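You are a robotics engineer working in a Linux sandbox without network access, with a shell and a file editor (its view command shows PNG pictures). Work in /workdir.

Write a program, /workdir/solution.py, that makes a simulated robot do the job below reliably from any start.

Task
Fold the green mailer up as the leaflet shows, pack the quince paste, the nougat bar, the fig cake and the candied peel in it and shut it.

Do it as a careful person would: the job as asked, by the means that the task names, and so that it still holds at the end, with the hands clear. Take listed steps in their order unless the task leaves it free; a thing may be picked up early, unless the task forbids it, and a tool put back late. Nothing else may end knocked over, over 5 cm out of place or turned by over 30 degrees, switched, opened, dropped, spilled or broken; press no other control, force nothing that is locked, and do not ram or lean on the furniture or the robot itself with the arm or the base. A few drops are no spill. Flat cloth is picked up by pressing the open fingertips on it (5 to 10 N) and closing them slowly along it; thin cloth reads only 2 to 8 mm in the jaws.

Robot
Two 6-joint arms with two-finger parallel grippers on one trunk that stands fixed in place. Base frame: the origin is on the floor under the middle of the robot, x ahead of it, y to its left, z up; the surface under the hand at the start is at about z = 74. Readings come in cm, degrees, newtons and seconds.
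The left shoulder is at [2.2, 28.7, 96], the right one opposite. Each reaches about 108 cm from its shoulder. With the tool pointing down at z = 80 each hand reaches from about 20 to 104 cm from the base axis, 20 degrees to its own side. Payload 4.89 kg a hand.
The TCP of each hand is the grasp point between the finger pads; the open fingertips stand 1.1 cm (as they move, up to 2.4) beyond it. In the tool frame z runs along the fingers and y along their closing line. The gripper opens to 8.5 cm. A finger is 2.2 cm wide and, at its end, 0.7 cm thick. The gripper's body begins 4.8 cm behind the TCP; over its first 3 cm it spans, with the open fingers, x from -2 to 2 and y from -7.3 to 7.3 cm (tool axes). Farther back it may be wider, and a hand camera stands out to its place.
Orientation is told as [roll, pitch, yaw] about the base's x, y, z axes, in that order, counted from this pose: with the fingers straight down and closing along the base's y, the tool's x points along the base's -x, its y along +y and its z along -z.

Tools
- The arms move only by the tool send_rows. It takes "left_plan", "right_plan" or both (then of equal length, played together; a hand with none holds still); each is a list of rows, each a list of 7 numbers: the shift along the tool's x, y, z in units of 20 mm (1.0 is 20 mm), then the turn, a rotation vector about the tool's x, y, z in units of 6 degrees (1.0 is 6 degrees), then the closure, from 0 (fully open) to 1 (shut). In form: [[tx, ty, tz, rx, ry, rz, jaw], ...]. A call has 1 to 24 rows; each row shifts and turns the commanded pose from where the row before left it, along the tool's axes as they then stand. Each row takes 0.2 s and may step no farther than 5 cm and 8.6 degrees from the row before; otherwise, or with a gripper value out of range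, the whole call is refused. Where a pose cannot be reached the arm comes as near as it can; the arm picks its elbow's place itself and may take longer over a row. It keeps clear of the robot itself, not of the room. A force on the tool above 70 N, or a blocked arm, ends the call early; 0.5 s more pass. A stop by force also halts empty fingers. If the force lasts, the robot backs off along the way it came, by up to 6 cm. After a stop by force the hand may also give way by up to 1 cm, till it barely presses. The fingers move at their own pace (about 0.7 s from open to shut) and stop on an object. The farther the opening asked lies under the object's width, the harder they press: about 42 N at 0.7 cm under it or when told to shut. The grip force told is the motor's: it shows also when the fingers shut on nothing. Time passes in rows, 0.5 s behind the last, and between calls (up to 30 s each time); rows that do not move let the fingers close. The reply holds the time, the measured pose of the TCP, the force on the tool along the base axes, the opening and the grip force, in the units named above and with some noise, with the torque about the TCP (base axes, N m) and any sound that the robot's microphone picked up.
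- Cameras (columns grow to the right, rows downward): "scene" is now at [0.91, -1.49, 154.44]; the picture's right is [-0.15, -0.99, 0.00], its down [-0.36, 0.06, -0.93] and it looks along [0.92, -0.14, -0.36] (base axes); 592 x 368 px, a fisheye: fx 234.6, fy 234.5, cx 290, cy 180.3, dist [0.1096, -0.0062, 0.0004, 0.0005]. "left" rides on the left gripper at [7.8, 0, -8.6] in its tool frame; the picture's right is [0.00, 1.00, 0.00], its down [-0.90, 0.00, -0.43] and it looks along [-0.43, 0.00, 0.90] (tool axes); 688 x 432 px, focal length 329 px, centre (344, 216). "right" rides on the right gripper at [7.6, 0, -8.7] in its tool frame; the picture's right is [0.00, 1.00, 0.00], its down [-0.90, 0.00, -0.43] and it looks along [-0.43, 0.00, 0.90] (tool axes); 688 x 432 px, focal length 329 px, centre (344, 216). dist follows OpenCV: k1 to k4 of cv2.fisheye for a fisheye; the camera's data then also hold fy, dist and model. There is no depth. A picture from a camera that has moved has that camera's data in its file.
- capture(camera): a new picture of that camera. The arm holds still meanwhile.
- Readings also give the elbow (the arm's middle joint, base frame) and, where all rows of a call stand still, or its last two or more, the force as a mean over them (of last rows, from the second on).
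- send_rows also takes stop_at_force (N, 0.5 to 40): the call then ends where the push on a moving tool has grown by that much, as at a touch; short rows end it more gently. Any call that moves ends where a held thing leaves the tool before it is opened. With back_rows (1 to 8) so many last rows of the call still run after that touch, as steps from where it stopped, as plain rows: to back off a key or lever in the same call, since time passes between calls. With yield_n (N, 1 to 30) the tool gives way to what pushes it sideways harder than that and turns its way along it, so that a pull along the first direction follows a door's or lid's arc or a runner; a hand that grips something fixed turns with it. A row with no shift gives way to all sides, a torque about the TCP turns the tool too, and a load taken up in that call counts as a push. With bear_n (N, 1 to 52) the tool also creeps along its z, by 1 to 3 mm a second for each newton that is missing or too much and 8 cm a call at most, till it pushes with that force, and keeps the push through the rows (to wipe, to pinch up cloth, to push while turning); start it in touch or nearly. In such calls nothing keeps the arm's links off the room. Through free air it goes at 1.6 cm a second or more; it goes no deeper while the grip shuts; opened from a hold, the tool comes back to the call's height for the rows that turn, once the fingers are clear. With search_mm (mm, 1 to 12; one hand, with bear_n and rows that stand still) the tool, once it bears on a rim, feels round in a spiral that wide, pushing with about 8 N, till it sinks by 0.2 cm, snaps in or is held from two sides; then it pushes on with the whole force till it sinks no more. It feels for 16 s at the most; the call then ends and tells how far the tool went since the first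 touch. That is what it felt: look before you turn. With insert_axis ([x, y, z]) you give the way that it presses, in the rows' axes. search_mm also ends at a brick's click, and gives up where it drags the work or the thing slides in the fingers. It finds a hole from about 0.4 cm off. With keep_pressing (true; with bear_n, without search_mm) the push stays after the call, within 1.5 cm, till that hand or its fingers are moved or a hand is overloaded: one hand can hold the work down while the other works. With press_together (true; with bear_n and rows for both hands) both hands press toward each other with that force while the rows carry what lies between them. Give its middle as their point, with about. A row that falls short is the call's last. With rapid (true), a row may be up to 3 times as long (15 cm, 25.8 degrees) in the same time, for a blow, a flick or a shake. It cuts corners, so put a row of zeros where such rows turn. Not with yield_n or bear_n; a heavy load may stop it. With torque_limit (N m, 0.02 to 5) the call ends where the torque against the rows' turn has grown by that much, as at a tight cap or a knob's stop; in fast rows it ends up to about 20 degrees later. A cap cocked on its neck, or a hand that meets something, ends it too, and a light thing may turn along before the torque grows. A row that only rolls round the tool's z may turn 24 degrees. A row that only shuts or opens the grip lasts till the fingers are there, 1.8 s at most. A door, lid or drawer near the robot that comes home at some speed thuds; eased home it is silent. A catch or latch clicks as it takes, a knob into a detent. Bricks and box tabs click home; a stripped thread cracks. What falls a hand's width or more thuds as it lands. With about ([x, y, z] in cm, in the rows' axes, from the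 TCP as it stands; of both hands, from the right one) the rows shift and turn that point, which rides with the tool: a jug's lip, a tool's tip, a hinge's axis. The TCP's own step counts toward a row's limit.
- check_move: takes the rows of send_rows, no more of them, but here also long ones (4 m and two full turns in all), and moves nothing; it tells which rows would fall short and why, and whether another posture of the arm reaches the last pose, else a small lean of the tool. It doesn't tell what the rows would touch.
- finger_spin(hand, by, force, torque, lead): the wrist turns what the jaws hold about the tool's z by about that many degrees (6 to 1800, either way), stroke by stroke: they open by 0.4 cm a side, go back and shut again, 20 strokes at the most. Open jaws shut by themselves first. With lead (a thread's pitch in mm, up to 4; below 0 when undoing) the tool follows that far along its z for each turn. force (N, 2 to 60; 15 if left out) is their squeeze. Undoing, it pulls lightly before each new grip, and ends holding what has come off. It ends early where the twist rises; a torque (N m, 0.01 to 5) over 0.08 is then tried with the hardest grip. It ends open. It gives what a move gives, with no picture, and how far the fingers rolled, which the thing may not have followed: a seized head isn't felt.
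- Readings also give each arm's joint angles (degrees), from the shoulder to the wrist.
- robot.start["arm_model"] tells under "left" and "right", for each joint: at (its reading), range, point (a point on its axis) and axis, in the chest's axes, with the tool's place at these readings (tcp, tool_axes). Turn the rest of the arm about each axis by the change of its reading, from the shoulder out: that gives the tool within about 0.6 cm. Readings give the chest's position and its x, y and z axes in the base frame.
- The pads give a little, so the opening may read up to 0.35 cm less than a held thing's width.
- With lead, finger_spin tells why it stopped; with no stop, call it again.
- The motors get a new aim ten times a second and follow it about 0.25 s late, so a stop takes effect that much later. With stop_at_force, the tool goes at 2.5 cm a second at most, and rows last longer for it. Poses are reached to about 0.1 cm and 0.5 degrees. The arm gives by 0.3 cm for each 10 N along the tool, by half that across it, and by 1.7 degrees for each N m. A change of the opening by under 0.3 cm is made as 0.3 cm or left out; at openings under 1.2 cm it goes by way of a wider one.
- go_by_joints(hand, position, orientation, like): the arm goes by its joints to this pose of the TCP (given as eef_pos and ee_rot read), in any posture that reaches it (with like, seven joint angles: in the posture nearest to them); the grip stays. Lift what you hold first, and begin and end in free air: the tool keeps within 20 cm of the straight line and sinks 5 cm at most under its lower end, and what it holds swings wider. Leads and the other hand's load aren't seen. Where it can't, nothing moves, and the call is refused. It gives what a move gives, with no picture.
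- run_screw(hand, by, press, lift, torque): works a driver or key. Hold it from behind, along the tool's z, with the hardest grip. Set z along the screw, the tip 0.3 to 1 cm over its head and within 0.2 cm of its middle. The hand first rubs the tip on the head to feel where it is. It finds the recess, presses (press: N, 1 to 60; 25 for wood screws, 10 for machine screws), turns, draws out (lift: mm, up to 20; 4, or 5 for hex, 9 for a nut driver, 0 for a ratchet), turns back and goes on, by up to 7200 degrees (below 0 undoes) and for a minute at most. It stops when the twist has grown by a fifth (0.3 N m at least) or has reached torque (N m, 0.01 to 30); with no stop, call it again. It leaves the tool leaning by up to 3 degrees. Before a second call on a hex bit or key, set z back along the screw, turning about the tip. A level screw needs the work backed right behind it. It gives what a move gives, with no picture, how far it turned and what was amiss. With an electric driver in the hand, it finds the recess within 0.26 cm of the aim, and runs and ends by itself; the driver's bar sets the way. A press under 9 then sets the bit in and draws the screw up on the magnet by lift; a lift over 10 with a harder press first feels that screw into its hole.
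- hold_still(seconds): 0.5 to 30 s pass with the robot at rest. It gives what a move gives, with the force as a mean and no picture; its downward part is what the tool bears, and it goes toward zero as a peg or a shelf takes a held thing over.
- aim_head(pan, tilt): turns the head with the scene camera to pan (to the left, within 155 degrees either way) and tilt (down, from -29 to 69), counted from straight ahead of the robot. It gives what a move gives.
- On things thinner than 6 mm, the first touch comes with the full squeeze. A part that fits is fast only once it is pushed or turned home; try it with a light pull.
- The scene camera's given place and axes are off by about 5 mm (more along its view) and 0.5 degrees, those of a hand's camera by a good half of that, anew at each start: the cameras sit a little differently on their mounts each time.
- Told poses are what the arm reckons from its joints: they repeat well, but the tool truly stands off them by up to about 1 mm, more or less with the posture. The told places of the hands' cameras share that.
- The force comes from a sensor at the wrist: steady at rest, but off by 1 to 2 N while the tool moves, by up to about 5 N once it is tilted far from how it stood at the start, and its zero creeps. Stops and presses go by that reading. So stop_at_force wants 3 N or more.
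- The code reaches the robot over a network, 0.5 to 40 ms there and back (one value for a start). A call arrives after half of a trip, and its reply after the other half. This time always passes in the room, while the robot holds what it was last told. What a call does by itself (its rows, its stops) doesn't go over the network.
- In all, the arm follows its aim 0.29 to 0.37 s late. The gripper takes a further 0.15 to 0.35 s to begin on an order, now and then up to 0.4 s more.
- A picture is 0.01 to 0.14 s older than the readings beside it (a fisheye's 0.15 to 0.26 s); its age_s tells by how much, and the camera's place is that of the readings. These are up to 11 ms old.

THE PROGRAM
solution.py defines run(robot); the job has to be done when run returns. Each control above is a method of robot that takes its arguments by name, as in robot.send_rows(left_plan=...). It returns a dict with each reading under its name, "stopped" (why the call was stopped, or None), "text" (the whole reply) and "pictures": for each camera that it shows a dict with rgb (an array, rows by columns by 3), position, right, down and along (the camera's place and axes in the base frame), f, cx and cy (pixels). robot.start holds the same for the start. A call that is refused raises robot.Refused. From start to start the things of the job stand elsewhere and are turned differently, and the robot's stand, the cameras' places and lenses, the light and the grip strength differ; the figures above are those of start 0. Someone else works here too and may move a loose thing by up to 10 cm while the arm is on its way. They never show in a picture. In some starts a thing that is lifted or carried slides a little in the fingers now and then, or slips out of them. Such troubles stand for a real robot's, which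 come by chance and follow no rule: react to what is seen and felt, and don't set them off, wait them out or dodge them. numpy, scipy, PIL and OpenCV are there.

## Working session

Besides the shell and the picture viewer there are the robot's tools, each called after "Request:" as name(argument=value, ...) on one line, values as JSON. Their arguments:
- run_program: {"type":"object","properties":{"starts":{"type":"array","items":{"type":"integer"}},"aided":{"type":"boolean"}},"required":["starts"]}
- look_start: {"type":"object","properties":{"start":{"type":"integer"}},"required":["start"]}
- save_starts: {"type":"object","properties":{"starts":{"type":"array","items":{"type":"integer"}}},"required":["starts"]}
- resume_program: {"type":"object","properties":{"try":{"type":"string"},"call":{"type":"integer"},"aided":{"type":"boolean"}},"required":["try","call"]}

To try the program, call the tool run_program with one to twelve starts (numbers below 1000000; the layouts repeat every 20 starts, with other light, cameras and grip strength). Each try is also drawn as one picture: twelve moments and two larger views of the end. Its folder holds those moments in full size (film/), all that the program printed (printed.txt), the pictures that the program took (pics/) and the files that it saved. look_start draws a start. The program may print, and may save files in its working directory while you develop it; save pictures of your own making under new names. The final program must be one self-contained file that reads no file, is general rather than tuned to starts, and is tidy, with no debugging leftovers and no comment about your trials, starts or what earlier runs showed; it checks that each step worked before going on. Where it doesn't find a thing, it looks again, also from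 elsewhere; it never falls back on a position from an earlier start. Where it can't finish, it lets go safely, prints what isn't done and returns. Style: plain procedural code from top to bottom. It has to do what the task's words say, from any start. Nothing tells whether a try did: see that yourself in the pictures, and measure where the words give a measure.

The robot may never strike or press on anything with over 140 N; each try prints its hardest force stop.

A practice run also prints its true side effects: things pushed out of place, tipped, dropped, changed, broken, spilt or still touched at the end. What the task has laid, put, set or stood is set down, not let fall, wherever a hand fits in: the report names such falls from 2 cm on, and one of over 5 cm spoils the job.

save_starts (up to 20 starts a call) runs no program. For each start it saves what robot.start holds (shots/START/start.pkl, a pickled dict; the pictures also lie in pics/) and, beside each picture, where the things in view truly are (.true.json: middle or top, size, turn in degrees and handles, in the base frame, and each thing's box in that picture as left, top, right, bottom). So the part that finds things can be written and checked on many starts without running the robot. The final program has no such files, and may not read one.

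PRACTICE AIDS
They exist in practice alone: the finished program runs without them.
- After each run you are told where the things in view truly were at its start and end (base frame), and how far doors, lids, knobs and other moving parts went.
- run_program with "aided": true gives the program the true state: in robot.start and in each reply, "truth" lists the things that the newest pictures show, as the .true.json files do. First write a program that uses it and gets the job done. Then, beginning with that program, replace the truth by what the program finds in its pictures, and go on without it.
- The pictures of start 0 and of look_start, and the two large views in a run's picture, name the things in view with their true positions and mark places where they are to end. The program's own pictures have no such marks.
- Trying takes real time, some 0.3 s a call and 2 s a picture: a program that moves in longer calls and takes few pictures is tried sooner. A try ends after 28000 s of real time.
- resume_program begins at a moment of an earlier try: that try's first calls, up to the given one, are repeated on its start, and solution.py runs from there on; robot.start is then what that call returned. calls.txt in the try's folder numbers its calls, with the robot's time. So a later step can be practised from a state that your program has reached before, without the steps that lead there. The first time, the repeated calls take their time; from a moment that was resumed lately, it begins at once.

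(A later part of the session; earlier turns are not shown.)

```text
truly, at the start (base frame, cm): green mailer middle [68.5, 16.2, 74.1], turned -58.0 degrees; quince paste middle [55.1, 39.9, 74.9], turned 74.0 degrees; green mailer inside top [68.8, 16.4, 74.3], turned -58.0 degrees; nougat bar middle [83.2, 48.9, 74.8], turned -63.0 degrees; fig cake middle [72.0, -30.1, 74.9], turned -157.0 degrees; candied peel middle [78.3, -14.8, 74.8], turned -150.0 degrees; green mailer left inner wall middle [58.4, 32.5, 74.1], turned to 0.0 degrees (shut 90.0, open 0.0); green mailer left wall top middle [60.1, 29.8, 74.1], turned to 0.0 degrees (shut 90.0, open 0.0); green mailer right front ear middle [67.6, 1.6, 74.1], turned to -0.0 degrees (shut 90.0, open 0.0); green mailer left outer wall middle [61.8, 27.0, 74.1], turned to -0.0 degrees (shut 90.0, open 0.0); green mailer left back ear middle [69.3, 30.8, 74.1], turned to 0.0 degrees (shut 90.0, open 0.0); green mailer right inner wall middle [78.6, -0.1, 74.1], turned to 0.0 degrees (shut 90.0, open 0.0); green mailer left front ear middle [55.0, 22.0, 74.1], turned to -0.0 degrees (shut 90.0, open 0.0); green mailer right wall top middle [76.9, 2.6, 74.1], turned to 0.0 degrees (shut 90.0, open 0.0); green mailer left lid wing middle [77.3, 34.4, 74.1], turned to 0.0 degrees (shut 90.0, open 0.0); green mailer right outer wall middle [75.2, 5.4, 74.1], turned to -0.0 degrees (shut 90.0, open 0.0)
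truly, at the end (base frame, cm): green mailer right wall top middle [57.4, -9.6, 80.0], turned to 88.7 degrees (shut 90.0, open 0.0); green mailer left wall top middle [58.3, 9.4, 79.9], turned to 92.9 degrees (shut 90.0, open 0.0); green mailer right lid wing middle [57.5, -8.7, 77.6], turned to 91.7 degrees (shut 90.0, open 0.0); green mailer left lid wing middle [58.3, 8.5, 77.6], turned to 92.8 degrees (shut 90.0, open 0.0); green mailer right outer wall middle [57.4, -9.9, 77.1], turned to 89.5 degrees (shut 90.0, open 0.0); green mailer left outer wall middle [58.4, 9.8, 77.1], turned to 89.5 degrees (shut 90.0, open 0.0); green mailer right inner wall middle [57.4, -9.2, 77.1], turned to 90.6 degrees (shut 90.0, open 0.0); green mailer left inner wall middle [58.3, 9.1, 77.1], turned to 86.4 degrees (shut 90.0, open 0.0); green mailer lid middle [57.9, -0.1, 79.7], turned to 90.8 degrees (shut 90.0, open 0.0); green mailer tuck flap middle [52.5, 0.2, 77.0], turned to 88.7 degrees (shut 90.0, open 0.0); green mailer front wall middle [52.2, 0.2, 77.0], turned to 89.1 degrees (shut 90.0, open 0.0); green mailer back wall middle [63.5, -0.3, 77.1], turned to 91.3 degrees (shut 90.0, open 0.0)
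truly, parts that move: green mailer left inner wall turns from 90 (shut) to 0 (open) degrees: 0 at the start, 0 to 109 on the way, 86.4 at the end; green mailer left wall top turns from 90 (shut) to 0 (open) degrees: 0 at the start, -0.6 to 98.4 on the way, 92.9 at the end; green mailer right front ear turns from 90 (shut) to 0 (open) degrees: -0 at the start, -22.7 to 144.1 on the way, 89.5 at the end; green mailer left outer wall turns from 90 (shut) to 0 (open) degrees: -0 at the start, -0 to 90.4 on the way, 89.5 at the end; green mailer left back ear turns from 90 (shut) to 0 (open) degrees: 0 at the start, -49.5 to 147.2 on the way, 89.5 at the end; green mailer right inner wall turns from 90 (shut) to 0 (open) degrees: 0 at the start, 0 to 108.8 on the way, 90.6 at the end; green mailer left front ear turns from 90 (shut) to 0 (open) degrees: -0 at the start, -22.7 to 148 on the way, 89.5 at the end; green mailer right wall top turns from 90 (shut) to 0 (open) degrees: 0 at the start, 0 to 99.3 on the way, 88.7 at the end
Backing off: row 1 steps farther than a row can; nothing moved
The mailer is folded, packed and shut.

start 514: the program ran to its end; ended at 788 s after 358 calls; force stops 0; side effects: none; picture: runs/090_start514/film.png
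truly, at the start (base frame, cm): green mailer middle [64.2, -10.2, 74.1], turned -93.0 degrees; quince paste middle [66.2, 20.6, 74.9], turned -5.0 degrees; green mailer inside top [64.6, -10.2, 74.3], turned -93.0 degrees; nougat bar middle [76.9, 26.9, 74.8], turned 32.0 degrees; fig cake middle [56.8, -40.3, 74.9], turned -58.0 degrees; candied peel middle [70.7, -44.6, 74.8], turned -123.0 degrees; green mailer right inner wall middle [63.1, -29.3, 74.1], turned to 0.0 degrees (shut 90.0, open 0.0); green mailer right wall top middle [63.3, -26.1, 74.1], turned to 0.0 degrees (shut 90.0, open 0.0); green mailer left inner wall middle [65.2, 9.0, 74.1], turned to 0.0 degrees (shut 90.0, open 0.0); green mailer right back ear middle [71.9, -22.6, 74.1], turned to 0.0 degrees (shut 90.0, open 0.0); green mailer right outer wall middle [63.5, -22.9, 74.1], turned to -0.0 degrees (shut 90.0, open 0.0); green mailer left wall top middle [65.1, 5.8, 74.1], turned to 0.0 degrees (shut 90.0, open 0.0); green mailer right lid wing middle [80.6, -21.9, 74.1], turned to 0.0 degrees (shut 90.0, open 0.0); green mailer left outer wall middle [64.9, 2.6, 74.1], turned to -0.0 degrees (shut 90.0, open 0.0); green mailer left front ear middle [56.4, 2.3, 74.1], turned to -0.0 degrees (shut 90.0, open 0.0); green mailer left back ear middle [73.2, 1.3, 74.1], turned to 0.0 degrees (shut 90.0, open 0.0)
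truly, at the end (base frame, cm): green mailer left wall top middle [57.5, 9.3, 79.9], turned to 92.6 degrees (shut 90.0, open 0.0); green mailer right wall top middle [57.6, -9.7, 80.0], turned to 88.5 degrees (shut 90.0, open 0.0); green mailer left lid wing middle [57.5, 8.4, 77.6], turned to 93.1 degrees (shut 90.0, open 0.0); green mailer right lid wing middle [57.7, -8.8, 77.6], turned to 93.1 degrees (shut 90.0, open 0.0); green mailer left outer wall middle [57.5, 9.7, 77.1], turned to 89.5 degrees (shut 90.0, open 0.0); green mailer right outer wall middle [57.6, -10.0, 77.1], turned to 89.5 degrees (shut 90.0, open 0.0); green mailer left inner wall middle [57.5, 9.0, 77.1], turned to 86.7 degrees (shut 90.0, open 0.0); green mailer right inner wall middle [57.6, -9.3, 77.1], turned to 90.8 degrees (shut 90.0, open 0.0); green mailer lid middle [57.6, -0.2, 79.7], turned to 91.2 degrees (shut 90.0, open 0.0); green mailer front wall middle [51.9, -0.2, 77.0], turned to 89.3 degrees (shut 90.0, open 0.0); green mailer tuck flap middle [52.2, -0.2, 76.9], turned to 88.4 degrees (shut 90.0, open 0.0); green mailer back wall middle [63.1, -0.1, 77.1], turned to 91.1 degrees (shut 90.0, open 0.0)
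truly, parts that move: green mailer right inner wall turns from 90 (shut) to 0 (open) degrees: 0 at the start, 0 to 109.1 on the way, 90.8 at the end; green mailer right wall top turns from 90 (shut) to 0 (open) degrees: 0 at the start, 0 to 99.7 on the way, 88.5 at the end; green mailer left inner wall turns from 90 (shut) to 0 (open) degrees: 0 at the start, 0 to 109.6 on the way, 86.7 at the end; green mailer right back ear turns from 90 (shut) to 0 (open) degrees: 0 at the start, -50.6 to 146.3 on the way, 89.5 at the end; green mailer right outer wall turns from 90 (shut) to 0 (open) degrees: -0 at the start, -0 to 90.4 on the way, 89.5 at the end; green mailer left wall top turns from 90 (shut) to 0 (open) degrees: 0 at the start, -0.7 to 96.3 on the way, 92.6 at the end; green mailer right lid wing turns from 90 (shut) to 0 (open) degrees: 0 at the start, 0 to 158 on the way, 93.1 at the end; green mailer left outer wall turns from 90 (shut) to 0 (open) degrees: -0 at the start, -0 to 90.4 on the way, 89.5 at the end
The mailer is folded, packed and shut.

start 515: the program ran to its end; ended at 802 s after 367 calls; force stops 0; side effects: none; picture: runs/090_start515/film.png
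truly, at the start (base frame, cm): green mailer middle [71.8, 0.0, 74.1], turned -57.0 degrees; quince paste middle [68.9, 29.0, 74.9], turned -139.0 degrees; green mailer inside top [72.1, 0.2, 74.3], turned -57.0 degrees; nougat bar middle [69.8, 39.6, 74.8], turned -100.0 degrees; fig cake middle [64.8, -45.4, 74.9], turned 106.0 degrees; candied peel middle [84.6, -31.4, 74.8], turned -165.0 degrees; green mailer left back ear middle [72.4, 14.6, 74.1], turned to 0.0 degrees (shut 90.0, open 0.0); green mailer left inner wall middle [61.5, 16.1, 74.1], turned to 0.0 degrees (shut 90.0, open 0.0); green mailer left lid wing middle [80.3, 18.3, 74.1], turned to 0.0 degrees (shut 90.0, open 0.0); green mailer left wall top middle [63.2, 13.4, 74.1], turned to 0.0 degrees (shut 90.0, open 0.0); green mailer left outer wall middle [64.9, 10.7, 74.1], turned to -0.0 degrees (shut 90.0, open 0.0); green mailer back wall middle [79.0, 4.6, 74.1], turned to -0.0 degrees (shut 90.0, open 0.0); green mailer left front ear middle [58.2, 5.5, 74.1], turned to -0.0 degrees (shut 90.0, open 0.0); green mailer lid middle [86.1, 9.1, 74.1], turned to -0.0 degrees (shut 90.0, open 0.0); green mailer tuck flap middle [92.8, 13.4, 74.1], turned to -0.0 degrees (shut 90.0, open 0.0); green mailer right front ear middle [71.1, -14.7, 74.1], turned to -0.0 degrees (shut 90.0, open 0.0)
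truly, at the end (base frame, cm): green mailer right wall top middle [64.3, -9.3, 80.0], turned to 89.1 degrees (shut 90.0, open 0.0); green mailer left wall top middle [63.6, 9.7, 80.0], turned to 88.1 degrees (shut 90.0, open 0.0); green mailer right lid wing middle [64.3, -8.4, 77.6], turned to 92.5 degrees (shut 90.0, open 0.0); green mailer left lid wing middle [63.7, 8.8, 77.6], turned to 92.9 degrees (shut 90.0, open 0.0); green mailer right outer wall middle [64.4, -9.6, 77.1], turned to 89.5 degrees (shut 90.0, open 0.0); green mailer left outer wall middle [63.6, 10.1, 77.1], turned to 89.5 degrees (shut 90.0, open 0.0); green mailer right inner wall middle [64.3, -8.9, 77.1], turned to 90.2 degrees (shut 90.0, open 0.0); green mailer left inner wall middle [63.6, 9.3, 77.1], turned to 91.2 degrees (shut 90.0, open 0.0); green mailer lid middle [64.0, 0.2, 79.7], turned to 91.1 degrees (shut 90.0, open 0.0); green mailer front wall middle [58.3, 0.0, 77.0], turned to 89.1 degrees (shut 90.0, open 0.0); green mailer tuck flap middle [58.6, 0.0, 76.9], turned to 88.4 degrees (shut 90.0, open 0.0); green mailer back wall middle [69.6, 0.4, 77.1], turned to 91.3 degrees (shut 90.0, open 0.0)
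truly, parts that move: green mailer left back ear turns from 90 (shut) to 0 (open) degrees: 0 at the start, -47.5 to 147.2 on the way, 89.5 at the end; green mailer left inner wall turns from 90 (shut) to 0 (open) degrees: 0 at the start, 0 to 110.7 on the way, 91.2 at the end; green mailer left lid wing turns from 90 (shut) to 0 (open) degrees: 0 at the start, 0 to 157.7 on the way, 92.9 at the end; green mailer left wall top turns from 90 (shut) to 0 (open) degrees: 0 at the start, -0.6 to 90.2 on the way, 88.1 at the end; green mailer left outer wall turns from 90 (shut) to 0 (open) degrees: -0 at the start, -0 to 90.5 on the way, 89.5 at the end; green mailer back wall turns from 90 (shut) to 0 (open) degrees: -0 at the start, -0 to 152.9 on the way, 91.3 at the end; green mailer left front ear turns from 90 (shut) to 0 (open) degrees: -0 at the start, -22.6 to 146.4 on the way, 89.5 at the end; green mailer lid turns from 90 (shut) to 0 (open) degrees: -0 at the start, -38.9 to 91.1 on the way, 91.1 at the end
The mailer is folded, packed and shut.

start 516: the program ran to its end; ended at 852 s after 385 calls; force stops 0; side effects: none; picture: runs/090_start516/film.png
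truly, at the start (base frame, cm): green mailer middle [79.8, -8.4, 74.1], turned 167.0 degrees; quince paste middle [71.3, 32.0, 74.9], turned 125.0 degrees; green mailer inside top [79.7, -8.8, 74.3], turned 167.0 degrees; nougat bar middle [73.3, 23.3, 74.8], turned 149.0 degrees; fig cake middle [62.3, -36.9, 74.9], turned -118.0 degrees; candied peel middle [76.1, -50.3, 74.8], turned 119.0 degrees; green mailer right front ear middle [70.1, 2.5, 74.1], turned to -0.0 degrees (shut 90.0, open 0.0); green mailer right inner wall middle [61.1, -4.0, 74.1], turned to 0.0 degrees (shut 90.0, open 0.0); green mailer right wall top middle [64.2, -4.7, 74.1], turned to 0.0 degrees (shut 90.0, open 0.0); green mailer right outer wall middle [67.4, -5.5, 74.1], turned to -0.0 degrees (shut 90.0, open 0.0); green mailer right lid wing middle [65.3, -22.5, 74.1], turned to 0.0 degrees (shut 90.0, open 0.0); green mailer front wall middle [81.7, -0.1, 74.1], turned to 0.0 degrees (shut 90.0, open 0.0); green mailer right back ear middle [66.2, -13.9, 74.1], turned to 0.0 degrees (shut 90.0, open 0.0); green mailer tuck flap middle [74.0, -32.7, 74.1], turned to -0.0 degrees (shut 90.0, open 0.0); green mailer lid middle [75.9, -24.9, 74.1], turned to -0.0 degrees (shut 90.0, open 0.0); green mailer back wall middle [77.8, -16.8, 74.1], turned to -0.0 degrees (shut 90.0, open 0.0)
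truly, at the end (base frame, cm): green mailer right wall top middle [63.0, -9.7, 80.0], turned to 90.4 degrees (shut 90.0, open 0.0); green mailer left wall top middle [62.9, 9.3, 80.0], turned to 86.7 degrees (shut 90.0, open 0.0); green mailer right lid wing middle [63.0, -8.8, 77.6], turned to 92.9 degrees (shut 90.0, open 0.0); green mailer right outer wall middle [63.0, -10.0, 77.1], turned to 89.5 degrees (shut 90.0, open 0.0); green mailer left lid wing middle [62.9, 8.4, 77.6], turned to 92.2 degrees (shut 90.0, open 0.0); green mailer right inner wall middle [63.0, -9.3, 77.1], turned to 88.9 degrees (shut 90.0, open 0.0); green mailer left outer wall middle [62.9, 9.7, 77.1], turned to 89.5 degrees (shut 90.0, open 0.0); green mailer left inner wall middle [62.9, 9.0, 77.1], turned to 92.6 degrees (shut 90.0, open 0.0); green mailer lid middle [63.0, -0.2, 79.7], turned to 91.4 degrees (shut 90.0, open 0.0); green mailer front wall middle [57.3, -0.2, 77.0], turned to 89.4 degrees (shut 90.0, open 0.0); green mailer tuck flap middle [57.6, -0.2, 76.9], turned to 88.2 degrees (shut 90.0, open 0.0); green mailer back wall middle [68.5, -0.2, 77.1], turned to 91.1 degrees (shut 90.0, open 0.0)
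truly, parts that move: green mailer right front ear turns from 90 (shut) to 0 (open) degrees: -0 at the start, -22.1 to 149.1 on the way, 89.5 at the end; green mailer right inner wall turns from 90 (shut) to 0 (open) degrees: 0 at the start, 0 to 99.1 on the way, 88.9 at the end; green mailer right wall top turns from 90 (shut) to 0 (open) degrees: 0 at the start, -0.1 to 99.3 on the way, 90.4 at the end; green mailer right outer wall turns from 90 (shut) to 0 (open) degrees: -0 at the start, -0 to 90.4 on the way, 89.5 at the end; green mailer right lid wing turns from 90 (shut) to 0 (open) degrees: 0 at the start, 0 to 157.6 on the way, 92.9 at the end; green mailer front wall turns from 90 (shut) to 0 (open) degrees: 0 at the start, -0.1 to 144.3 on the way, 89.4 at the end; green mailer right back ear turns from 90 (shut) to 0 (open) degrees: 0 at the start, -48 to 147.3 on the way, 89.5 at the end; green mailer tuck flap turns from 90 (shut) to 0 (open) degrees: -0 at the start, -3.5 to 121.7 on the way, 88.2 at the end
The mailer is folded, packed and shut.

start 517: the program ran to its end; ended at 816 s after 379 calls; force stops 0; side effects: none; picture: runs/090_start517/film.png
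truly, at the start (base frame, cm): green mailer middle [65.8, 1.5, 74.1], turned -98.0 degrees; quince paste middle [69.8, 31.8, 74.9], turned -17.0 degrees; green mailer inside top [66.2, 1.4, 74.3], turned -98.0 degrees; nougat bar middle [82.8, 23.2, 74.8], turned 165.0 degrees; fig cake middle [82.9, -23.8, 74.9], turned 22.0 degrees; candied peel middle [77.2, -33.4, 74.8], turned -23.0 degrees; green mailer left front ear middle [59.1, 14.4, 74.1], turned to -0.0 degrees (shut 90.0, open 0.0); green mailer right front ear middle [55.9, -9.3, 74.1], turned to -0.0 degrees (shut 90.0, open 0.0); green mailer right inner wall middle [63.3, -17.5, 74.1], turned to 0.0 degrees (shut 90.0, open 0.0); green mailer right wall top middle [63.8, -14.4, 74.1], turned to 0.0 degrees (shut 90.0, open 0.0); green mailer left outer wall middle [67.5, 14.1, 74.1], turned to -0.0 degrees (shut 90.0, open 0.0); green mailer left wall top middle [67.9, 17.3, 74.1], turned to 0.0 degrees (shut 90.0, open 0.0); green mailer front wall middle [57.4, 2.6, 74.1], turned to 0.0 degrees (shut 90.0, open 0.0); green mailer left inner wall middle [68.4, 20.5, 74.1], turned to 0.0 degrees (shut 90.0, open 0.0); green mailer right outer wall middle [64.2, -11.2, 74.1], turned to -0.0 degrees (shut 90.0, open 0.0); green mailer right back ear middle [72.6, -11.5, 74.1], turned to 0.0 degrees (shut 90.0, open 0.0)
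truly, at the end (base frame, cm): green mailer middle [62.1, -0.2, 74.1], turned -89.0 degrees; green mailer right wall top middle [62.2, -9.7, 80.0], turned to 89.4 degrees (shut 90.0, open 0.0); green mailer left wall top middle [62.0, 9.3, 80.0], turned to 86.0 degrees (shut 90.0, open 0.0); green mailer right lid wing middle [62.2, -8.8, 77.6], turned to 92.8 degrees (shut 90.0, open 0.0); green mailer left lid wing middle [62.0, 8.4, 77.6], turned to 92.5 degrees (shut 90.0, open 0.0); green mailer right outer wall middle [62.2, -10.1, 77.1], turned to 89.5 degrees (shut 90.0, open 0.0); green mailer left outer wall middle [62.0, 9.6, 77.1], turned to 89.5 degrees (shut 90.0, open 0.0); green mailer right inner wall middle [62.2, -9.4, 77.1], turned to 89.9 degrees (shut 90.0, open 0.0); green mailer left inner wall middle [62.0, 8.9, 77.1], turned to 93.2 degrees (shut 90.0, open 0.0); green mailer lid middle [62.1, -0.2, 79.7], turned to 91.1 degrees (shut 90.0, open 0.0); green mailer front wall middle [56.4, -0.3, 77.0], turned to 89.1 degrees (shut 90.0, open 0.0); green mailer tuck flap middle [56.7, -0.3, 76.9], turned to 88.4 degrees (shut 90.0, open 0.0); green mailer back wall middle [67.6, -0.2, 77.1], turned to 91.3 degrees (shut 90.0, open 0.0)
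truly, parts that move: green mailer left front ear turns from 90 (shut) to 0 (open) degrees: -0 at the start, -17.8 to 146.1 on the way, 89.5 at the end; green mailer right front ear turns from 90 (shut) to 0 (open) degrees: -0 at the start, -17.8 to 149.3 on the way, 89.5 at the end; green mailer right inner wall turns from 90 (shut) to 0 (open) degrees: 0 at the start, 0 to 109.3 on the way, 89.9 at the end; green mailer right wall top turns from 90 (shut) to 0 (open) degrees: 0 at the start, 0 to 99.3 on the way, 89.4 at the end; green mailer left outer wall turns from 90 (shut) to 0 (open) degrees: -0 at the start, -0.1 to 90.4 on the way, 89.5 at the end; green mailer left wall top turns from 90 (shut) to 0 (open) degrees: 0 at the start, -0.6 to 93.9 on the way, 86 at the end; green mailer front wall turns from 90 (shut) to 0 (open) degrees: 0 at the start, 0 to 142.7 on the way, 89.1 at the end; green mailer left inner wall turns from 90 (shut) to 0 (open) degrees: 0 at the start, 0 to 110.5 on the way, 93.2 at the end
The mailer is folded, packed and shut.

start 518: the program ran to its end; ended at 875 s after 388 calls; force stops 0; side effects: none; picture: runs/090_start518/film.png
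truly, at the start (base frame, cm): green mailer middle [61.4, -8.2, 74.1], turned -180.0 degrees; quince paste middle [49.0, 22.9, 74.9], turned 37.0 degrees; green mailer inside top [61.4, -8.6, 74.3], turned -180.0 degrees; nougat bar middle [58.2, 40.0, 74.8], turned 167.0 degrees; fig cake middle [50.8, -47.0, 74.9], turned 58.0 degrees; candied peel middle [43.0, -31.4, 74.8], turned 87.0 degrees; green mailer tuck flap middle [61.4, -33.2, 74.1], turned to -0.0 degrees (shut 90.0, open 0.0); green mailer left lid wing middle [72.2, -25.2, 74.1], turned to 0.0 degrees (shut 90.0, open 0.0); green mailer lid middle [61.4, -25.1, 74.1], turned to -0.0 degrees (shut 90.0, open 0.0); green mailer left back ear middle [73.4, -16.6, 74.1], turned to 0.0 degrees (shut 90.0, open 0.0); green mailer back wall middle [61.4, -16.8, 74.1], turned to -0.0 degrees (shut 90.0, open 0.0); green mailer right lid wing middle [50.6, -25.2, 74.1], turned to 0.0 degrees (shut 90.0, open 0.0); green mailer right front ear middle [49.4, 0.2, 74.1], turned to -0.0 degrees (shut 90.0, open 0.0); green mailer front wall middle [61.4, 0.3, 74.1], turned to 0.0 degrees (shut 90.0, open 0.0); green mailer right back ear middle [49.4, -16.6, 74.1], turned to 0.0 degrees (shut 90.0, open 0.0); green mailer left outer wall middle [74.1, -8.2, 74.1], turned to -0.0 degrees (shut 90.0, open 0.0)
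truly, at the end (base frame, cm): green mailer left wall top middle [52.5, 9.9, 79.9], turned to 92.6 degrees (shut 90.0, open 0.0); green mailer right wall top middle [55.1, -9.0, 80.0], turned to 86.7 degrees (shut 90.0, open 0.0); green mailer left lid wing middle [52.6, 9.0, 77.6], turned to 92.2 degrees (shut 90.0, open 0.0); green mailer left outer wall middle [52.4, 10.2, 77.1], turned to 89.5 degrees (shut 90.0, open 0.0); green mailer right lid wing middle [55.0, -8.1, 77.6], turned to 91.9 degrees (shut 90.0, open 0.0); green mailer right outer wall middle [55.2, -9.3, 77.1], turned to 89.5 degrees (shut 90.0, open 0.0); green mailer left inner wall middle [52.5, 9.5, 77.1], turned to 86.7 degrees (shut 90.0, open 0.0); green mailer right inner wall middle [55.1, -8.6, 77.1], turned to 92.6 degrees (shut 90.0, open 0.0); green mailer lid middle [53.8, 0.5, 79.7], turned to 91.3 degrees (shut 90.0, open 0.0); green mailer front wall middle [48.2, -0.3, 77.0], turned to 89.3 degrees (shut 90.0, open 0.0); green mailer tuck flap middle [48.5, -0.3, 76.9], turned to 88.3 degrees (shut 90.0, open 0.0); green mailer back wall middle [59.3, 1.2, 77.1], turned to 91.1 degrees (shut 90.0, open 0.0)
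truly, parts that move: green mailer tuck flap turns from 90 (shut) to 0 (open) degrees: -0 at the start, -3.2 to 121.7 on the way, 88.3 at the end; green mailer left lid wing turns from 90 (shut) to 0 (open) degrees: 0 at the start, 0 to 156.5 on the way, 92.2 at the end; green mailer lid turns from 90 (shut) to 0 (open) degrees: -0 at the start, -37.9 to 91.3 on the way, 91.3 at the end; green mailer left back ear turns from 90 (shut) to 0 (open) degrees: 0 at the start, -53.1 to 152.4 on the way, 89.5 at the end; green mailer back wall turns from 90 (shut) to 0 (open) degrees: -0 at the start, -0 to 154.4 on the way, 91.1 at the end; green mailer right lid wing turns from 90 (shut) to 0 (open) degrees: 0 at the start, 0 to 156.1 on the way, 91.9 at the end; green mailer right front ear turns from 90 (shut) to 0 (open) degrees: -0 at the start, -20.1 to 148.2 on the way, 89.5 at the end; green mailer front wall turns from 90 (shut) to 0 (open) degrees: 0 at the start, 0 to 143.5 on the way, 89.3 at the end
Backing off: the fingertips caught while sliding the flat mailer
Backing off: stopped in row 3 (right hand): the held thing left the tool; the commanded pose is now the measured one
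The mailer is folded, packed and shut.

start 519: the program ran to its end; ended at 879 s after 387 calls; force stops 0; side effects: none; picture: runs/090_start519/film.png
truly, at the start (base frame, cm): green mailer middle [67.2, 22.2, 74.1], turned 142.0 degrees; quince paste middle [89.5, 30.9, 74.9], turned -73.0 degrees; green mailer inside top [66.9, 21.9, 74.3], turned 142.0 degrees; nougat bar middle [65.6, 46.9, 74.8], turned 180.0 degrees; fig cake middle [54.4, -9.6, 74.9], turned -68.0 degrees; candied peel middle [57.5, -18.4, 74.8], turned 75.0 degrees; green mailer right front ear middle [62.9, 36.2, 74.1], turned to -0.0 degrees (shut 90.0, open 0.0); green mailer tuck flap middle [51.7, 2.6, 74.1], turned to -0.0 degrees (shut 90.0, open 0.0); green mailer right inner wall middle [52.1, 34.0, 74.1], turned to 0.0 degrees (shut 90.0, open 0.0); green mailer right wall top middle [54.6, 32.1, 74.1], turned to 0.0 degrees (shut 90.0, open 0.0); green mailer right outer wall middle [57.1, 30.1, 74.1], turned to -0.0 degrees (shut 90.0, open 0.0); green mailer left lid wing middle [65.1, 2.1, 74.1], turned to 0.0 degrees (shut 90.0, open 0.0); green mailer lid middle [56.7, 8.9, 74.1], turned to -0.0 degrees (shut 90.0, open 0.0); green mailer front wall middle [72.4, 28.9, 74.1], turned to 0.0 degrees (shut 90.0, open 0.0); green mailer left back ear middle [71.4, 8.2, 74.1], turned to 0.0 degrees (shut 90.0, open 0.0); green mailer back wall middle [61.9, 15.5, 74.1], turned to -0.0 degrees (shut 90.0, open 0.0)
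truly, at the end (base frame, cm): green mailer right wall top middle [57.7, -9.7, 79.9], turned to 92.7 degrees (shut 90.0, open 0.0); green mailer left wall top middle [57.6, 9.4, 80.0], turned to 88.7 degrees (shut 90.0, open 0.0); green mailer right lid wing middle [57.7, -8.7, 77.6], turned to 93.4 degrees (shut 90.0, open 0.0); green mailer left lid wing middle [57.7, 8.5, 77.6], turned to 92.1 degrees (shut 90.0, open 0.0); green mailer right outer wall middle [57.7, -10.0, 77.1], turned to 89.5 degrees (shut 90.0, open 0.0); green mailer left outer wall middle [57.6, 9.7, 77.1], turned to 89.5 degrees (shut 90.0, open 0.0); green mailer right inner wall middle [57.7, -9.3, 77.1], turned to 86.6 degrees (shut 90.0, open 0.0); green mailer left inner wall middle [57.6, 9.0, 77.1], turned to 90.6 degrees (shut 90.0, open 0.0); green mailer lid middle [57.7, -0.2, 79.7], turned to 91.2 degrees (shut 90.0, open 0.0); green mailer front wall middle [52.0, -0.2, 77.0], turned to 89.2 degrees (shut 90.0, open 0.0); green mailer tuck flap middle [52.3, -0.2, 76.9], turned to 88.4 degrees (shut 90.0, open 0.0); green mailer back wall middle [63.2, -0.2, 77.1], turned to 91.2 degrees (shut 90.0, open 0.0)
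truly, parts that move: green mailer right front ear turns from 90 (shut) to 0 (open) degrees: -0 at the start, -19 to 146 on the way, 89.5 at the end; green mailer tuck flap turns from 90 (shut) to 0 (open) degrees: -0 at the start, -2.2 to 122 on the way, 88.4 at the end; green mailer right inner wall turns from 90 (shut) to 0 (open) degrees: 0 at the start, 0 to 110.4 on the way, 86.6 at the end; green mailer right wall top turns from 90 (shut) to 0 (open) degrees: 0 at the start, 0 to 99.4 on the way, 92.7 at the end; green mailer right outer wall turns from 90 (shut) to 0 (open) degrees: -0 at the start, -0 to 90.4 on the way, 89.5 at the end; green mailer left lid wing turns from 90 (shut) to 0 (open) degrees: 0 at the start, 0 to 156.2 on the way, 92.1 at the end; green mailer lid turns from 90 (shut) to 0 (open) degrees: -0 at the start, -38 to 91.2 on the way, 91.2 at the end; green mailer front wall turns from 90 (shut) to 0 (open) degrees: 0 at the start, 0 to 143.2 on the way, 89.2 at the end
The mailer is folded, packed and shut.

start 521: the program ran to its end; ended at 833 s after 397 calls; force stops 0; side effects: none; picture: runs/090_start521/film.png
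truly, at the start (base frame, cm): green mailer middle [67.0, -7.7, 74.1], turned -78.0 degrees; quince paste middle [69.3, 25.6, 74.9], turned 55.0 degrees; green mailer inside top [67.4, -7.7, 74.3], turned -78.0 degrees; nougat bar middle [80.4, 18.0, 74.8], turned 112.0 degrees; fig cake middle [87.9, -33.1, 74.9], turned 2.0 degrees; candied peel middle [76.5, -56.7, 74.8], turned -39.0 degrees; green mailer right front ear middle [61.3, -21.2, 74.1], turned to -0.0 degrees (shut 90.0, open 0.0); green mailer left inner wall middle [63.0, 11.0, 74.1], turned to 0.0 degrees (shut 90.0, open 0.0); green mailer left wall top middle [63.6, 7.9, 74.1], turned to 0.0 degrees (shut 90.0, open 0.0); green mailer right inner wall middle [71.0, -26.5, 74.1], turned to 0.0 degrees (shut 90.0, open 0.0); green mailer right wall top middle [70.4, -23.4, 74.1], turned to 0.0 degrees (shut 90.0, open 0.0); green mailer left front ear middle [56.2, 2.2, 74.1], turned to -0.0 degrees (shut 90.0, open 0.0); green mailer right outer wall middle [69.7, -20.2, 74.1], turned to -0.0 degrees (shut 90.0, open 0.0); green mailer left outer wall middle [64.3, 4.7, 74.1], turned to -0.0 degrees (shut 90.0, open 0.0); green mailer front wall middle [58.7, -9.5, 74.1], turned to 0.0 degrees (shut 90.0, open 0.0); green mailer left back ear middle [72.7, 5.7, 74.1], turned to 0.0 degrees (shut 90.0, open 0.0)
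truly, at the end (base frame, cm): green mailer right wall top middle [63.5, -9.5, 79.9], turned to 90.8 degrees (shut 90.0, open 0.0); green mailer left wall top middle [64.3, 9.6, 79.9], turned to 92.5 degrees (shut 90.0, open 0.0); green mailer right lid wing middle [63.6, -8.6, 77.6], turned to 91.6 degrees (shut 90.0, open 0.0); green mailer left lid wing middle [64.3, 8.7, 77.6], turned to 92.6 degrees (shut 90.0, open 0.0); green mailer left outer wall middle [64.3, 9.9, 77.1], turned to 89.5 degrees (shut 90.0, open 0.0); green mailer right outer wall middle [63.5, -9.8, 77.1], turned to 89.5 degrees (shut 90.0, open 0.0); green mailer right inner wall middle [63.5, -9.1, 77.1], turned to 88.5 degrees (shut 90.0, open 0.0); green mailer left inner wall middle [64.3, 9.2, 77.1], turned to 86.8 degrees (shut 90.0, open 0.0); green mailer lid middle [63.9, 0.1, 79.7], turned to 91.3 degrees (shut 90.0, open 0.0); green mailer front wall middle [58.2, 0.3, 77.0], turned to 89.3 degrees (shut 90.0, open 0.0); green mailer tuck flap middle [58.5, 0.3, 76.9], turned to 88.3 degrees (shut 90.0, open 0.0); green mailer back wall middle [69.5, -0.2, 77.1], turned to 91.1 degrees (shut 90.0, open 0.0)
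truly, parts that move: green mailer right front ear turns from 90 (shut) to 0 (open) degrees: -0 at the start, -23 to 147.3 on the way, 89.5 at the end; green mailer left inner wall turns from 90 (shut) to 0 (open) degrees: 0 at the start, 0 to 110.6 on the way, 86.8 at the end; green mailer left wall top turns from 90 (shut) to 0 (open) degrees: 0 at the start, -0.7 to 96.2 on the way, 92.5 at the end; green mailer right inner wall turns from 90 (shut) to 0 (open) degrees: 0 at the start, 0 to 109.7 on the way, 88.5 at the end; green mailer right wall top turns from 90 (shut) to 0 (open) degrees: 0 at the start, 0 to 99.5 on the way, 90.8 at the end; green mailer left front ear turns from 90 (shut) to 0 (open) degrees: -0 at the start, -23 to 147.4 on the way, 89.5 at the end; green mailer right outer wall turns from 90 (shut) to 0 (open) degrees: -0 at the start, -0 to 90.4 on the way, 89.5 at the end; green mailer left outer wall turns from 90 (shut) to 0 (open) degrees: -0 at the start, -0 to 90.4 on the way, 89.5 at the end
Backing off: stopped in row 11 (right hand): the held thing left the tool; the commanded pose is now the measured one
The mailer is folded, packed and shut.

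start 531: the program ran to its end; ended at 901 s after 396 calls; force stops 0; side effects: none; picture: runs/090_start531/film.png
truly, at the start (base frame, cm): green mailer middle [74.6, -6.2, 74.1], turned 96.0 degrees; quince paste middle [88.6, 13.8, 74.9], turned -25.0 degrees; green mailer inside top [74.2, -6.3, 74.3], turned 96.0 degrees; nougat bar middle [75.2, 23.8, 74.8], turned -43.0 degrees; fig cake middle [66.4, -48.5, 74.9], turned -53.0 degrees; candied peel middle [88.5, -32.6, 74.8], turned 165.0 degrees; green mailer left lid wing middle [58.9, -18.8, 74.1], turned to 0.0 degrees (shut 90.0, open 0.0); green mailer left back ear middle [67.6, -19.1, 74.1], turned to 0.0 degrees (shut 90.0, open 0.0); green mailer left inner wall middle [76.7, -25.3, 74.1], turned to 0.0 degrees (shut 90.0, open 0.0); green mailer left wall top middle [76.4, -22.1, 74.1], turned to 0.0 degrees (shut 90.0, open 0.0); green mailer left outer wall middle [76.0, -18.9, 74.1], turned to -0.0 degrees (shut 90.0, open 0.0); green mailer lid middle [57.8, -8.1, 74.1], turned to -0.0 degrees (shut 90.0, open 0.0); green mailer tuck flap middle [49.8, -8.9, 74.1], turned to -0.0 degrees (shut 90.0, open 0.0); green mailer back wall middle [66.1, -7.2, 74.1], turned to -0.0 degrees (shut 90.0, open 0.0)
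truly, at the end (base frame, cm): green mailer right wall top middle [58.0, -9.3, 80.0], turned to 88.6 degrees (shut 90.0, open 0.0); green mailer left wall top middle [56.0, 9.6, 79.9], turned to 92.1 degrees (shut 90.0, open 0.0); green mailer right lid wing middle [57.9, -8.5, 77.6], turned to 91.1 degrees (shut 90.0, open 0.0); green mailer left lid wing middle [56.2, 8.7, 77.6], turned to 92.7 degrees (shut 90.0, open 0.0); green mailer right outer wall middle [58.0, -9.7, 77.1], turned to 89.5 degrees (shut 90.0, open 0.0); green mailer right inner wall middle [58.0, -8.9, 77.1], turned to 90.7 degrees (shut 90.0, open 0.0); green mailer left outer wall middle [56.0, 9.9, 77.1], turned to 89.5 degrees (shut 90.0, open 0.0); green mailer left inner wall middle [56.1, 9.2, 77.1], turned to 87.1 degrees (shut 90.0, open 0.0); green mailer lid middle [57.0, 0.1, 79.7], turned to 91.1 degrees (shut 90.0, open 0.0); green mailer front wall middle [51.4, -0.5, 77.0], turned to 89.1 degrees (shut 90.0, open 0.0); green mailer tuck flap middle [51.7, -0.4, 76.9], turned to 88.5 degrees (shut 90.0, open 0.0); green mailer back wall middle [62.6, 0.7, 77.1], turned to 91.3 degrees (shut 90.0, open 0.0)
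truly, parts that move: green mailer left lid wing turns from 90 (shut) to 0 (open) degrees: 0 at the start, 0 to 157.2 on the way, 92.7 at the end; green mailer left back ear turns from 90 (shut) to 0 (open) degrees: 0 at the start, -53.6 to 149.5 on the way, 89.5 at the end; green mailer left inner wall turns from 90 (shut) to 0 (open) degrees: 0 at the start, 0 to 110.8 on the way, 87.1 at the end; green mailer left wall top turns from 90 (shut) to 0 (open) degrees: 0 at the start, -0.6 to 94.2 on the way, 92.1 at the end; green mailer left outer wall turns from 90 (shut) to 0 (open) degrees: -0 at the start, -0 to 90.4 on the way, 89.5 at the end; green mailer lid turns from 90 (shut) to 0 (open) degrees: -0 at the start, -38.5 to 91.1 on the way, 91.1 at the end; green mailer tuck flap turns from 90 (shut) to 0 (open) degrees: -0 at the start, -2.9 to 121.8 on the way, 88.5 at the end; green mailer back wall turns from 90 (shut) to 0 (open) degrees: -0 at the start, -0 to 154.6 on the way, 91.3 at the end
The mailer is folded, packed and shut.
```

```bash
cd /workdir && python - <<'EOF'
import glob,cv2,numpy as np
T=[]
for d in sorted(glob.glob('runs/090_*')):
    f=sorted(glob.glob(d+'/pics/*_right.png'))[-4]
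    im=cv2.imread(f)[60:340,170:500].copy()
    cv2.putText(im,d[-3:],(4,20),0,0.7,(0,255,255),2); T.append(im)
cv2.imwrite('pics/a.png',np.vstack([np.hstack(T[i:i+4]) for i in (0,4,8)]))
L=[l.split() for l in open('runs/090_start513/calls.txt')]
print([l for l in L if len(l)>4])
print(' '.join(f"{L[i][0]}{'c' if L[i][3]=='capture' else ''}:{float(L[i][1])-float(L[i-1][1]):.1f}" for i in range(1,130)))
EOF
```

```text
[]
2c:0.0 3c:0.0 4:2.4 5c:0.0 6c:0.1 7:3.2 8c:0.0 9c:0.0 10:3.6 11c:0.0 12c:0.1 13:5.7 14c:0.1 15c:0.0 16:2.4 17c:0.0 18c:0.0 19:2.4 20c:0.0 21c:0.0 22:2.4 23c:0.0 24c:0.1 25:3.4 26c:0.0 27:1.4 28:1.7 29:3.1 30:1.3 31:3.1 32:2.1 33:2.3 34:1.3 35:1.5 36:2.6 37c:0.0 38:1.4 39:1.7 40:2.3 41:1.3 42:1.9 43:2.1 44:2.1 45:1.3 46:1.5 47:3.6 48c:0.0 49:1.4 50:1.7 51:2.5 52:1.3 53:1.5 54:2.1 55:2.1 56:1.3 57:1.5 58:3.3 59c:0.1 60c:0.0 61:2.4 62c:0.0 63c:0.0 64:3.7 65c:0.0 66c:0.1 67:5.5 68:2.1 69:1.1 70:8.4 71:7.0 72:2.3 73:3.5 74c:0.0 75c:0.1 76:4.9 77:2.1 78:1.1 79:2.3 80:2.3 81:3.5 82c:0.0 83c:0.1 84:3.5 85:2.3 86:2.4 87:1.7 88:3.5 89:4.5 90:2.1 91:1.5 92:4.0 93:2.3 94:1.1 95:1.9 96:4.0 97:2.1 98:6.5 99:2.3 100:2.5 101:4.3 102c:0.1 103c:0.0 104:1.6 105:6.6 106:1.3 107:1.9 108:6.5 109:1.1 110:2.7 111:1.5 112:12.6 113:4.7 114:1.5 115:5.3 116c:0.0 117c:0.0 118:1.6 119:3.1 120:2.6 121:2.3 122:1.3 123:2.3 124:1.5 125:2.8 126c:0.0 127c:0.0 128:1.6 129:2.9 130:2.5
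```

View /workdir/pics/a.png

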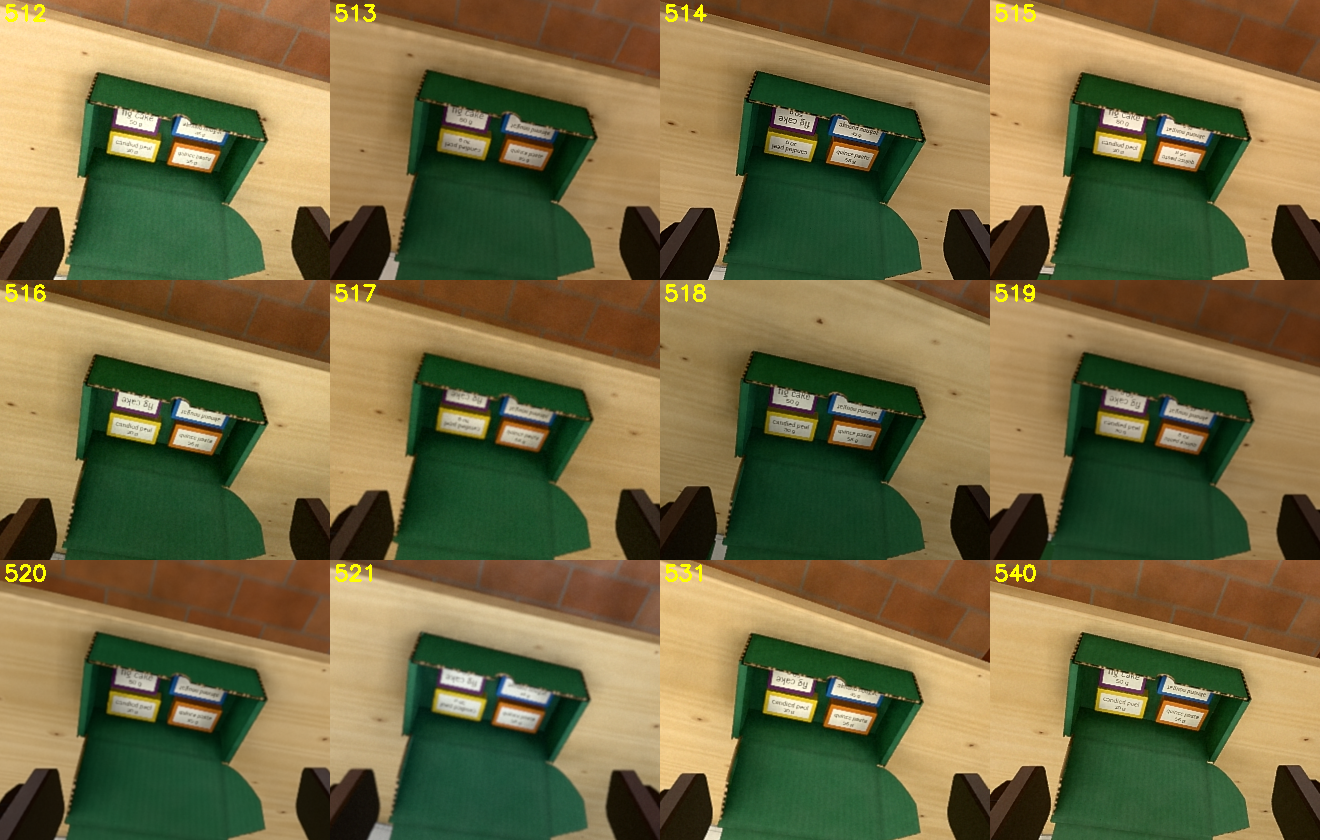

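```bash
cd /workdir && python - <<'EOF'
for d in ('090_start513','090_start512'):
    L=[l.split() for l in open(f'runs/{d}/calls.txt')]
    segs=[];n=0
    for l in L:
        if l[3]=='capture':
            if n: segs.append(f'{l[0]}:{n}')
            n=0
        else: n+=1
    print(d,' '.join(segs[8:]))
L=[l.split() for l in open('runs/090_start513/calls.txt')]
print([(L[i][0]) for i in range(1,len(L)) if L[i][3]=='send_rows' and float(L[i][1])-float(L[i-1][1])<0.5])
EOF
```

```text
090_start513 26:1 37:10 48:10 59:10 62:1 65:1 74:7 82:6 102:18 116:12 126:8 142:14 160:16 178:16 214:34 248:32 253:3 263:9 268:3 279:10 284:3 295:10 300:3 306:5 312:5 316:2 319:2 322:1 326:2 337:10 341:2 353:11 366:11 384:16 411:25
090_start512 26:1 37:10 48:10 59:10 62:1 65:1 76:9 84:6 92:6 112:18 126:12 136:8 152:14 170:16 188:16 223:33 258:33 263:3 274:10 279:3 286:6 288:1 299:10 304:3 314:9 319:3 329:9 342:11 355:11 373:16 400:25
[]
```

```bash
cd /workdir && sed -n 296,327p runs/090_start513/calls.txt | awk '{printf "%s | ", $0} NR%4==0{print ""}'; ls runs/090_start513/pics/*.png | sed 's/.*\///' | tail -26 | tr '\n' ' '; cat > solution.py <<'EOF'
def run(robot):
    print('\n'.join(l for l in robot.start['text'].split('\n') if not l.startswith(('chest','head','left_el','right_el','left_tor','right_tor'))))
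EOF
```

```text
296 642.8 s capture | 297 644.4 s send_rows | 298 648.3 s send_rows | 299 653.2 s send_rows | 
300 653.2 s capture | 301 654.6 s send_rows | 302 656.5 s send_rows | 303 658.2 s send_rows | 
304 659.5 s send_rows | 305 661.9 s send_rows | 306 661.9 s capture | 307 664.0 s send_rows | 
308 665.8 s send_rows | 309 667.5 s send_rows | 310 668.8 s send_rows | 311 672.8 s send_rows | 
312 672.8 s capture | 313 672.8 s capture | 314 674.5 s send_rows | 315 678.9 s send_rows | 
316 678.9 s capture | 317 682.0 s send_rows | 318 685.6 s send_rows | 319 685.6 s capture | 
320 685.6 s capture | 321 688.0 s send_rows | 322 688.0 s capture | 323 688.0 s capture | 
324 690.1 s send_rows | 325 693.6 s send_rows | 326 693.6 s capture | 327 695.0 s send_rows | 
324_right.png 325_left.png 330_right.png 342_right.png 343_left.png 347_right.png 353_right.png 360_right.png 361_left.png 365_right.png 368_right.png 369_left.png 371_right.png 372_left.png 375_right.png 387_right.png 388_left.png 391_right.png 404_right.png 405_left.png 418_right.png 419_left.png 437_right.png 438_left.png 465_right.png 466_left.png 
```

Request:
resume_program(try="090_start513", call=307)

```text
start 513: the program ran to its end; ended at 664 s after 0 calls; force stops 0; side effects: none; picture: runs/091_start513/film.png
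truly, at the start (base frame, cm): green mailer middle [68.5, 16.2, 74.1], turned -58.0 degrees; quince paste middle [55.1, 39.9, 74.9], turned 74.0 degrees; green mailer inside top [68.8, 16.4, 74.3], turned -58.0 degrees; nougat bar middle [83.2, 48.9, 74.8], turned -63.0 degrees; fig cake middle [72.0, -30.1, 74.9], turned -157.0 degrees; candied peel middle [78.3, -14.8, 74.8], turned -150.0 degrees; green mailer left inner wall middle [58.4, 32.5, 74.1], turned to 0.0 degrees (shut 90.0, open 0.0); green mailer left wall top middle [60.1, 29.8, 74.1], turned to 0.0 degrees (shut 90.0, open 0.0); green mailer right front ear middle [67.6, 1.6, 74.1], turned to -0.0 degrees (shut 90.0, open 0.0); green mailer left outer wall middle [61.8, 27.0, 74.1], turned to -0.0 degrees (shut 90.0, open 0.0); green mailer left back ear middle [69.3, 30.8, 74.1], turned to 0.0 degrees (shut 90.0, open 0.0); green mailer right inner wall middle [78.6, -0.1, 74.1], turned to 0.0 degrees (shut 90.0, open 0.0); green mailer left front ear middle [55.0, 22.0, 74.1], turned to -0.0 degrees (shut 90.0, open 0.0); green mailer right wall top middle [76.9, 2.6, 74.1], turned to 0.0 degrees (shut 90.0, open 0.0); green mailer left lid wing middle [77.3, 34.4, 74.1], turned to 0.0 degrees (shut 90.0, open 0.0); green mailer right outer wall middle [75.2, 5.4, 74.1], turned to -0.0 degrees (shut 90.0, open 0.0)
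truly, at the end (base frame, cm): green mailer middle [57.9, 0.0, 74.1], turned -91.0 degrees; quince paste middle [60.2, 3.8, 75.2], turned 89.0 degrees; green mailer inside top [58.3, 0.0, 74.3], turned -91.0 degrees; nougat bar middle [55.7, 3.7, 75.1], turned -91.0 degrees; fig cake middle [55.9, -4.2, 75.2], turned 89.0 degrees; candied peel middle [84.4, -39.5, 74.8], turned -150.0 degrees; green mailer left lid wing middle [64.8, 10.7, 85.4], turned to 0.1 degrees (shut 90.0, open 0.0); green mailer tuck flap middle [66.0, -0.2, 93.3], turned to -0.8 degrees (shut 90.0, open 0.0); green mailer left wall top middle [58.1, 9.5, 79.9], turned to 93.1 degrees (shut 90.0, open 0.0); green mailer lid middle [64.5, -0.2, 85.4], turned to -9.3 degrees (shut 90.0, open 0.0); green mailer left outer wall middle [58.1, 9.8, 77.1], turned to 89.5 degrees (shut 90.0, open 0.0); green mailer left inner wall middle [58.1, 9.1, 77.1], turned to 86.2 degrees (shut 90.0, open 0.0); green mailer left front ear middle [54.9, 9.6, 76.9], turned to 89.5 degrees (shut 90.0, open 0.0); green mailer left back ear middle [61.3, 9.4, 76.9], turned to 89.5 degrees (shut 90.0, open 0.0); green mailer front wall middle [52.2, 0.1, 77.0], turned to 90.0 degrees (shut 90.0, open 0.0); green mailer back wall middle [63.5, -0.1, 77.1], turned to 89.3 degrees (shut 90.0, open 0.0)
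truly, parts that move: green mailer left inner wall turns from 90 (shut) to 0 (open) degrees: 0 at the start, 0 to 109 on the way, 86.2 at the end; green mailer left wall top turns from 90 (shut) to 0 (open) degrees: 0 at the start, -0.6 to 98.4 on the way, 93.1 at the end; green mailer right front ear turns from 90 (shut) to 0 (open) degrees: -0 at the start, -22.7 to 144.1 on the way, 89.5 at the end; green mailer left outer wall turns from 90 (shut) to 0 (open) degrees: -0 at the start, -0 to 90.4 on the way, 89.5 at the end; green mailer left back ear turns from 90 (shut) to 0 (open) degrees: 0 at the start, -49.5 to 147.2 on the way, 89.5 at the end; green mailer right inner wall turns from 90 (shut) to 0 (open) degrees: 0 at the start, 0 to 108.8 on the way, 90.5 at the end; green mailer left front ear turns from 90 (shut) to 0 (open) degrees: -0 at the start, -22.7 to 148 on the way, 89.5 at the end; green mailer right wall top turns from 90 (shut) to 0 (open) degrees: 0 at the start, 0 to 99.3 on the way, 88.8 at the end
clock: 664.0
left_eef_pos: [57.21, 16.36, 102.07]
left_ee_rot: [0.1, -16.8, -91.7]
left_contact_force: [0.1, -0.2, 0.8]
left_finger_gap: 8.51
left_finger_force: 0.2
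left_joint angles: [5.7, 8.2, 0.0, 101.3, 110.8, 73.2, -85.8]
right_eef_pos: [80.63, -42.66, 85.93]
right_ee_rot: [0.9, -25.4, 163.7]
right_contact_force: [1.8, -0.4, -0.6]
right_finger_gap: 8.51
right_finger_force: 0.0
right_joint angles: [-11.3, 58.0, 0.0, 41.5, 74.0, 88.8, -175.4]
right hand out of reach, approached as far as the arm can: row 7 (row 7: joint 6 at its end (1 is at the shoulder); short by 0.5 cm and 7.0 degrees)
left joints allow a turn about the tool's z of: [90.0, -260.0]
right joints allow a turn about the tool's z of: [350.0, 0.0]
```

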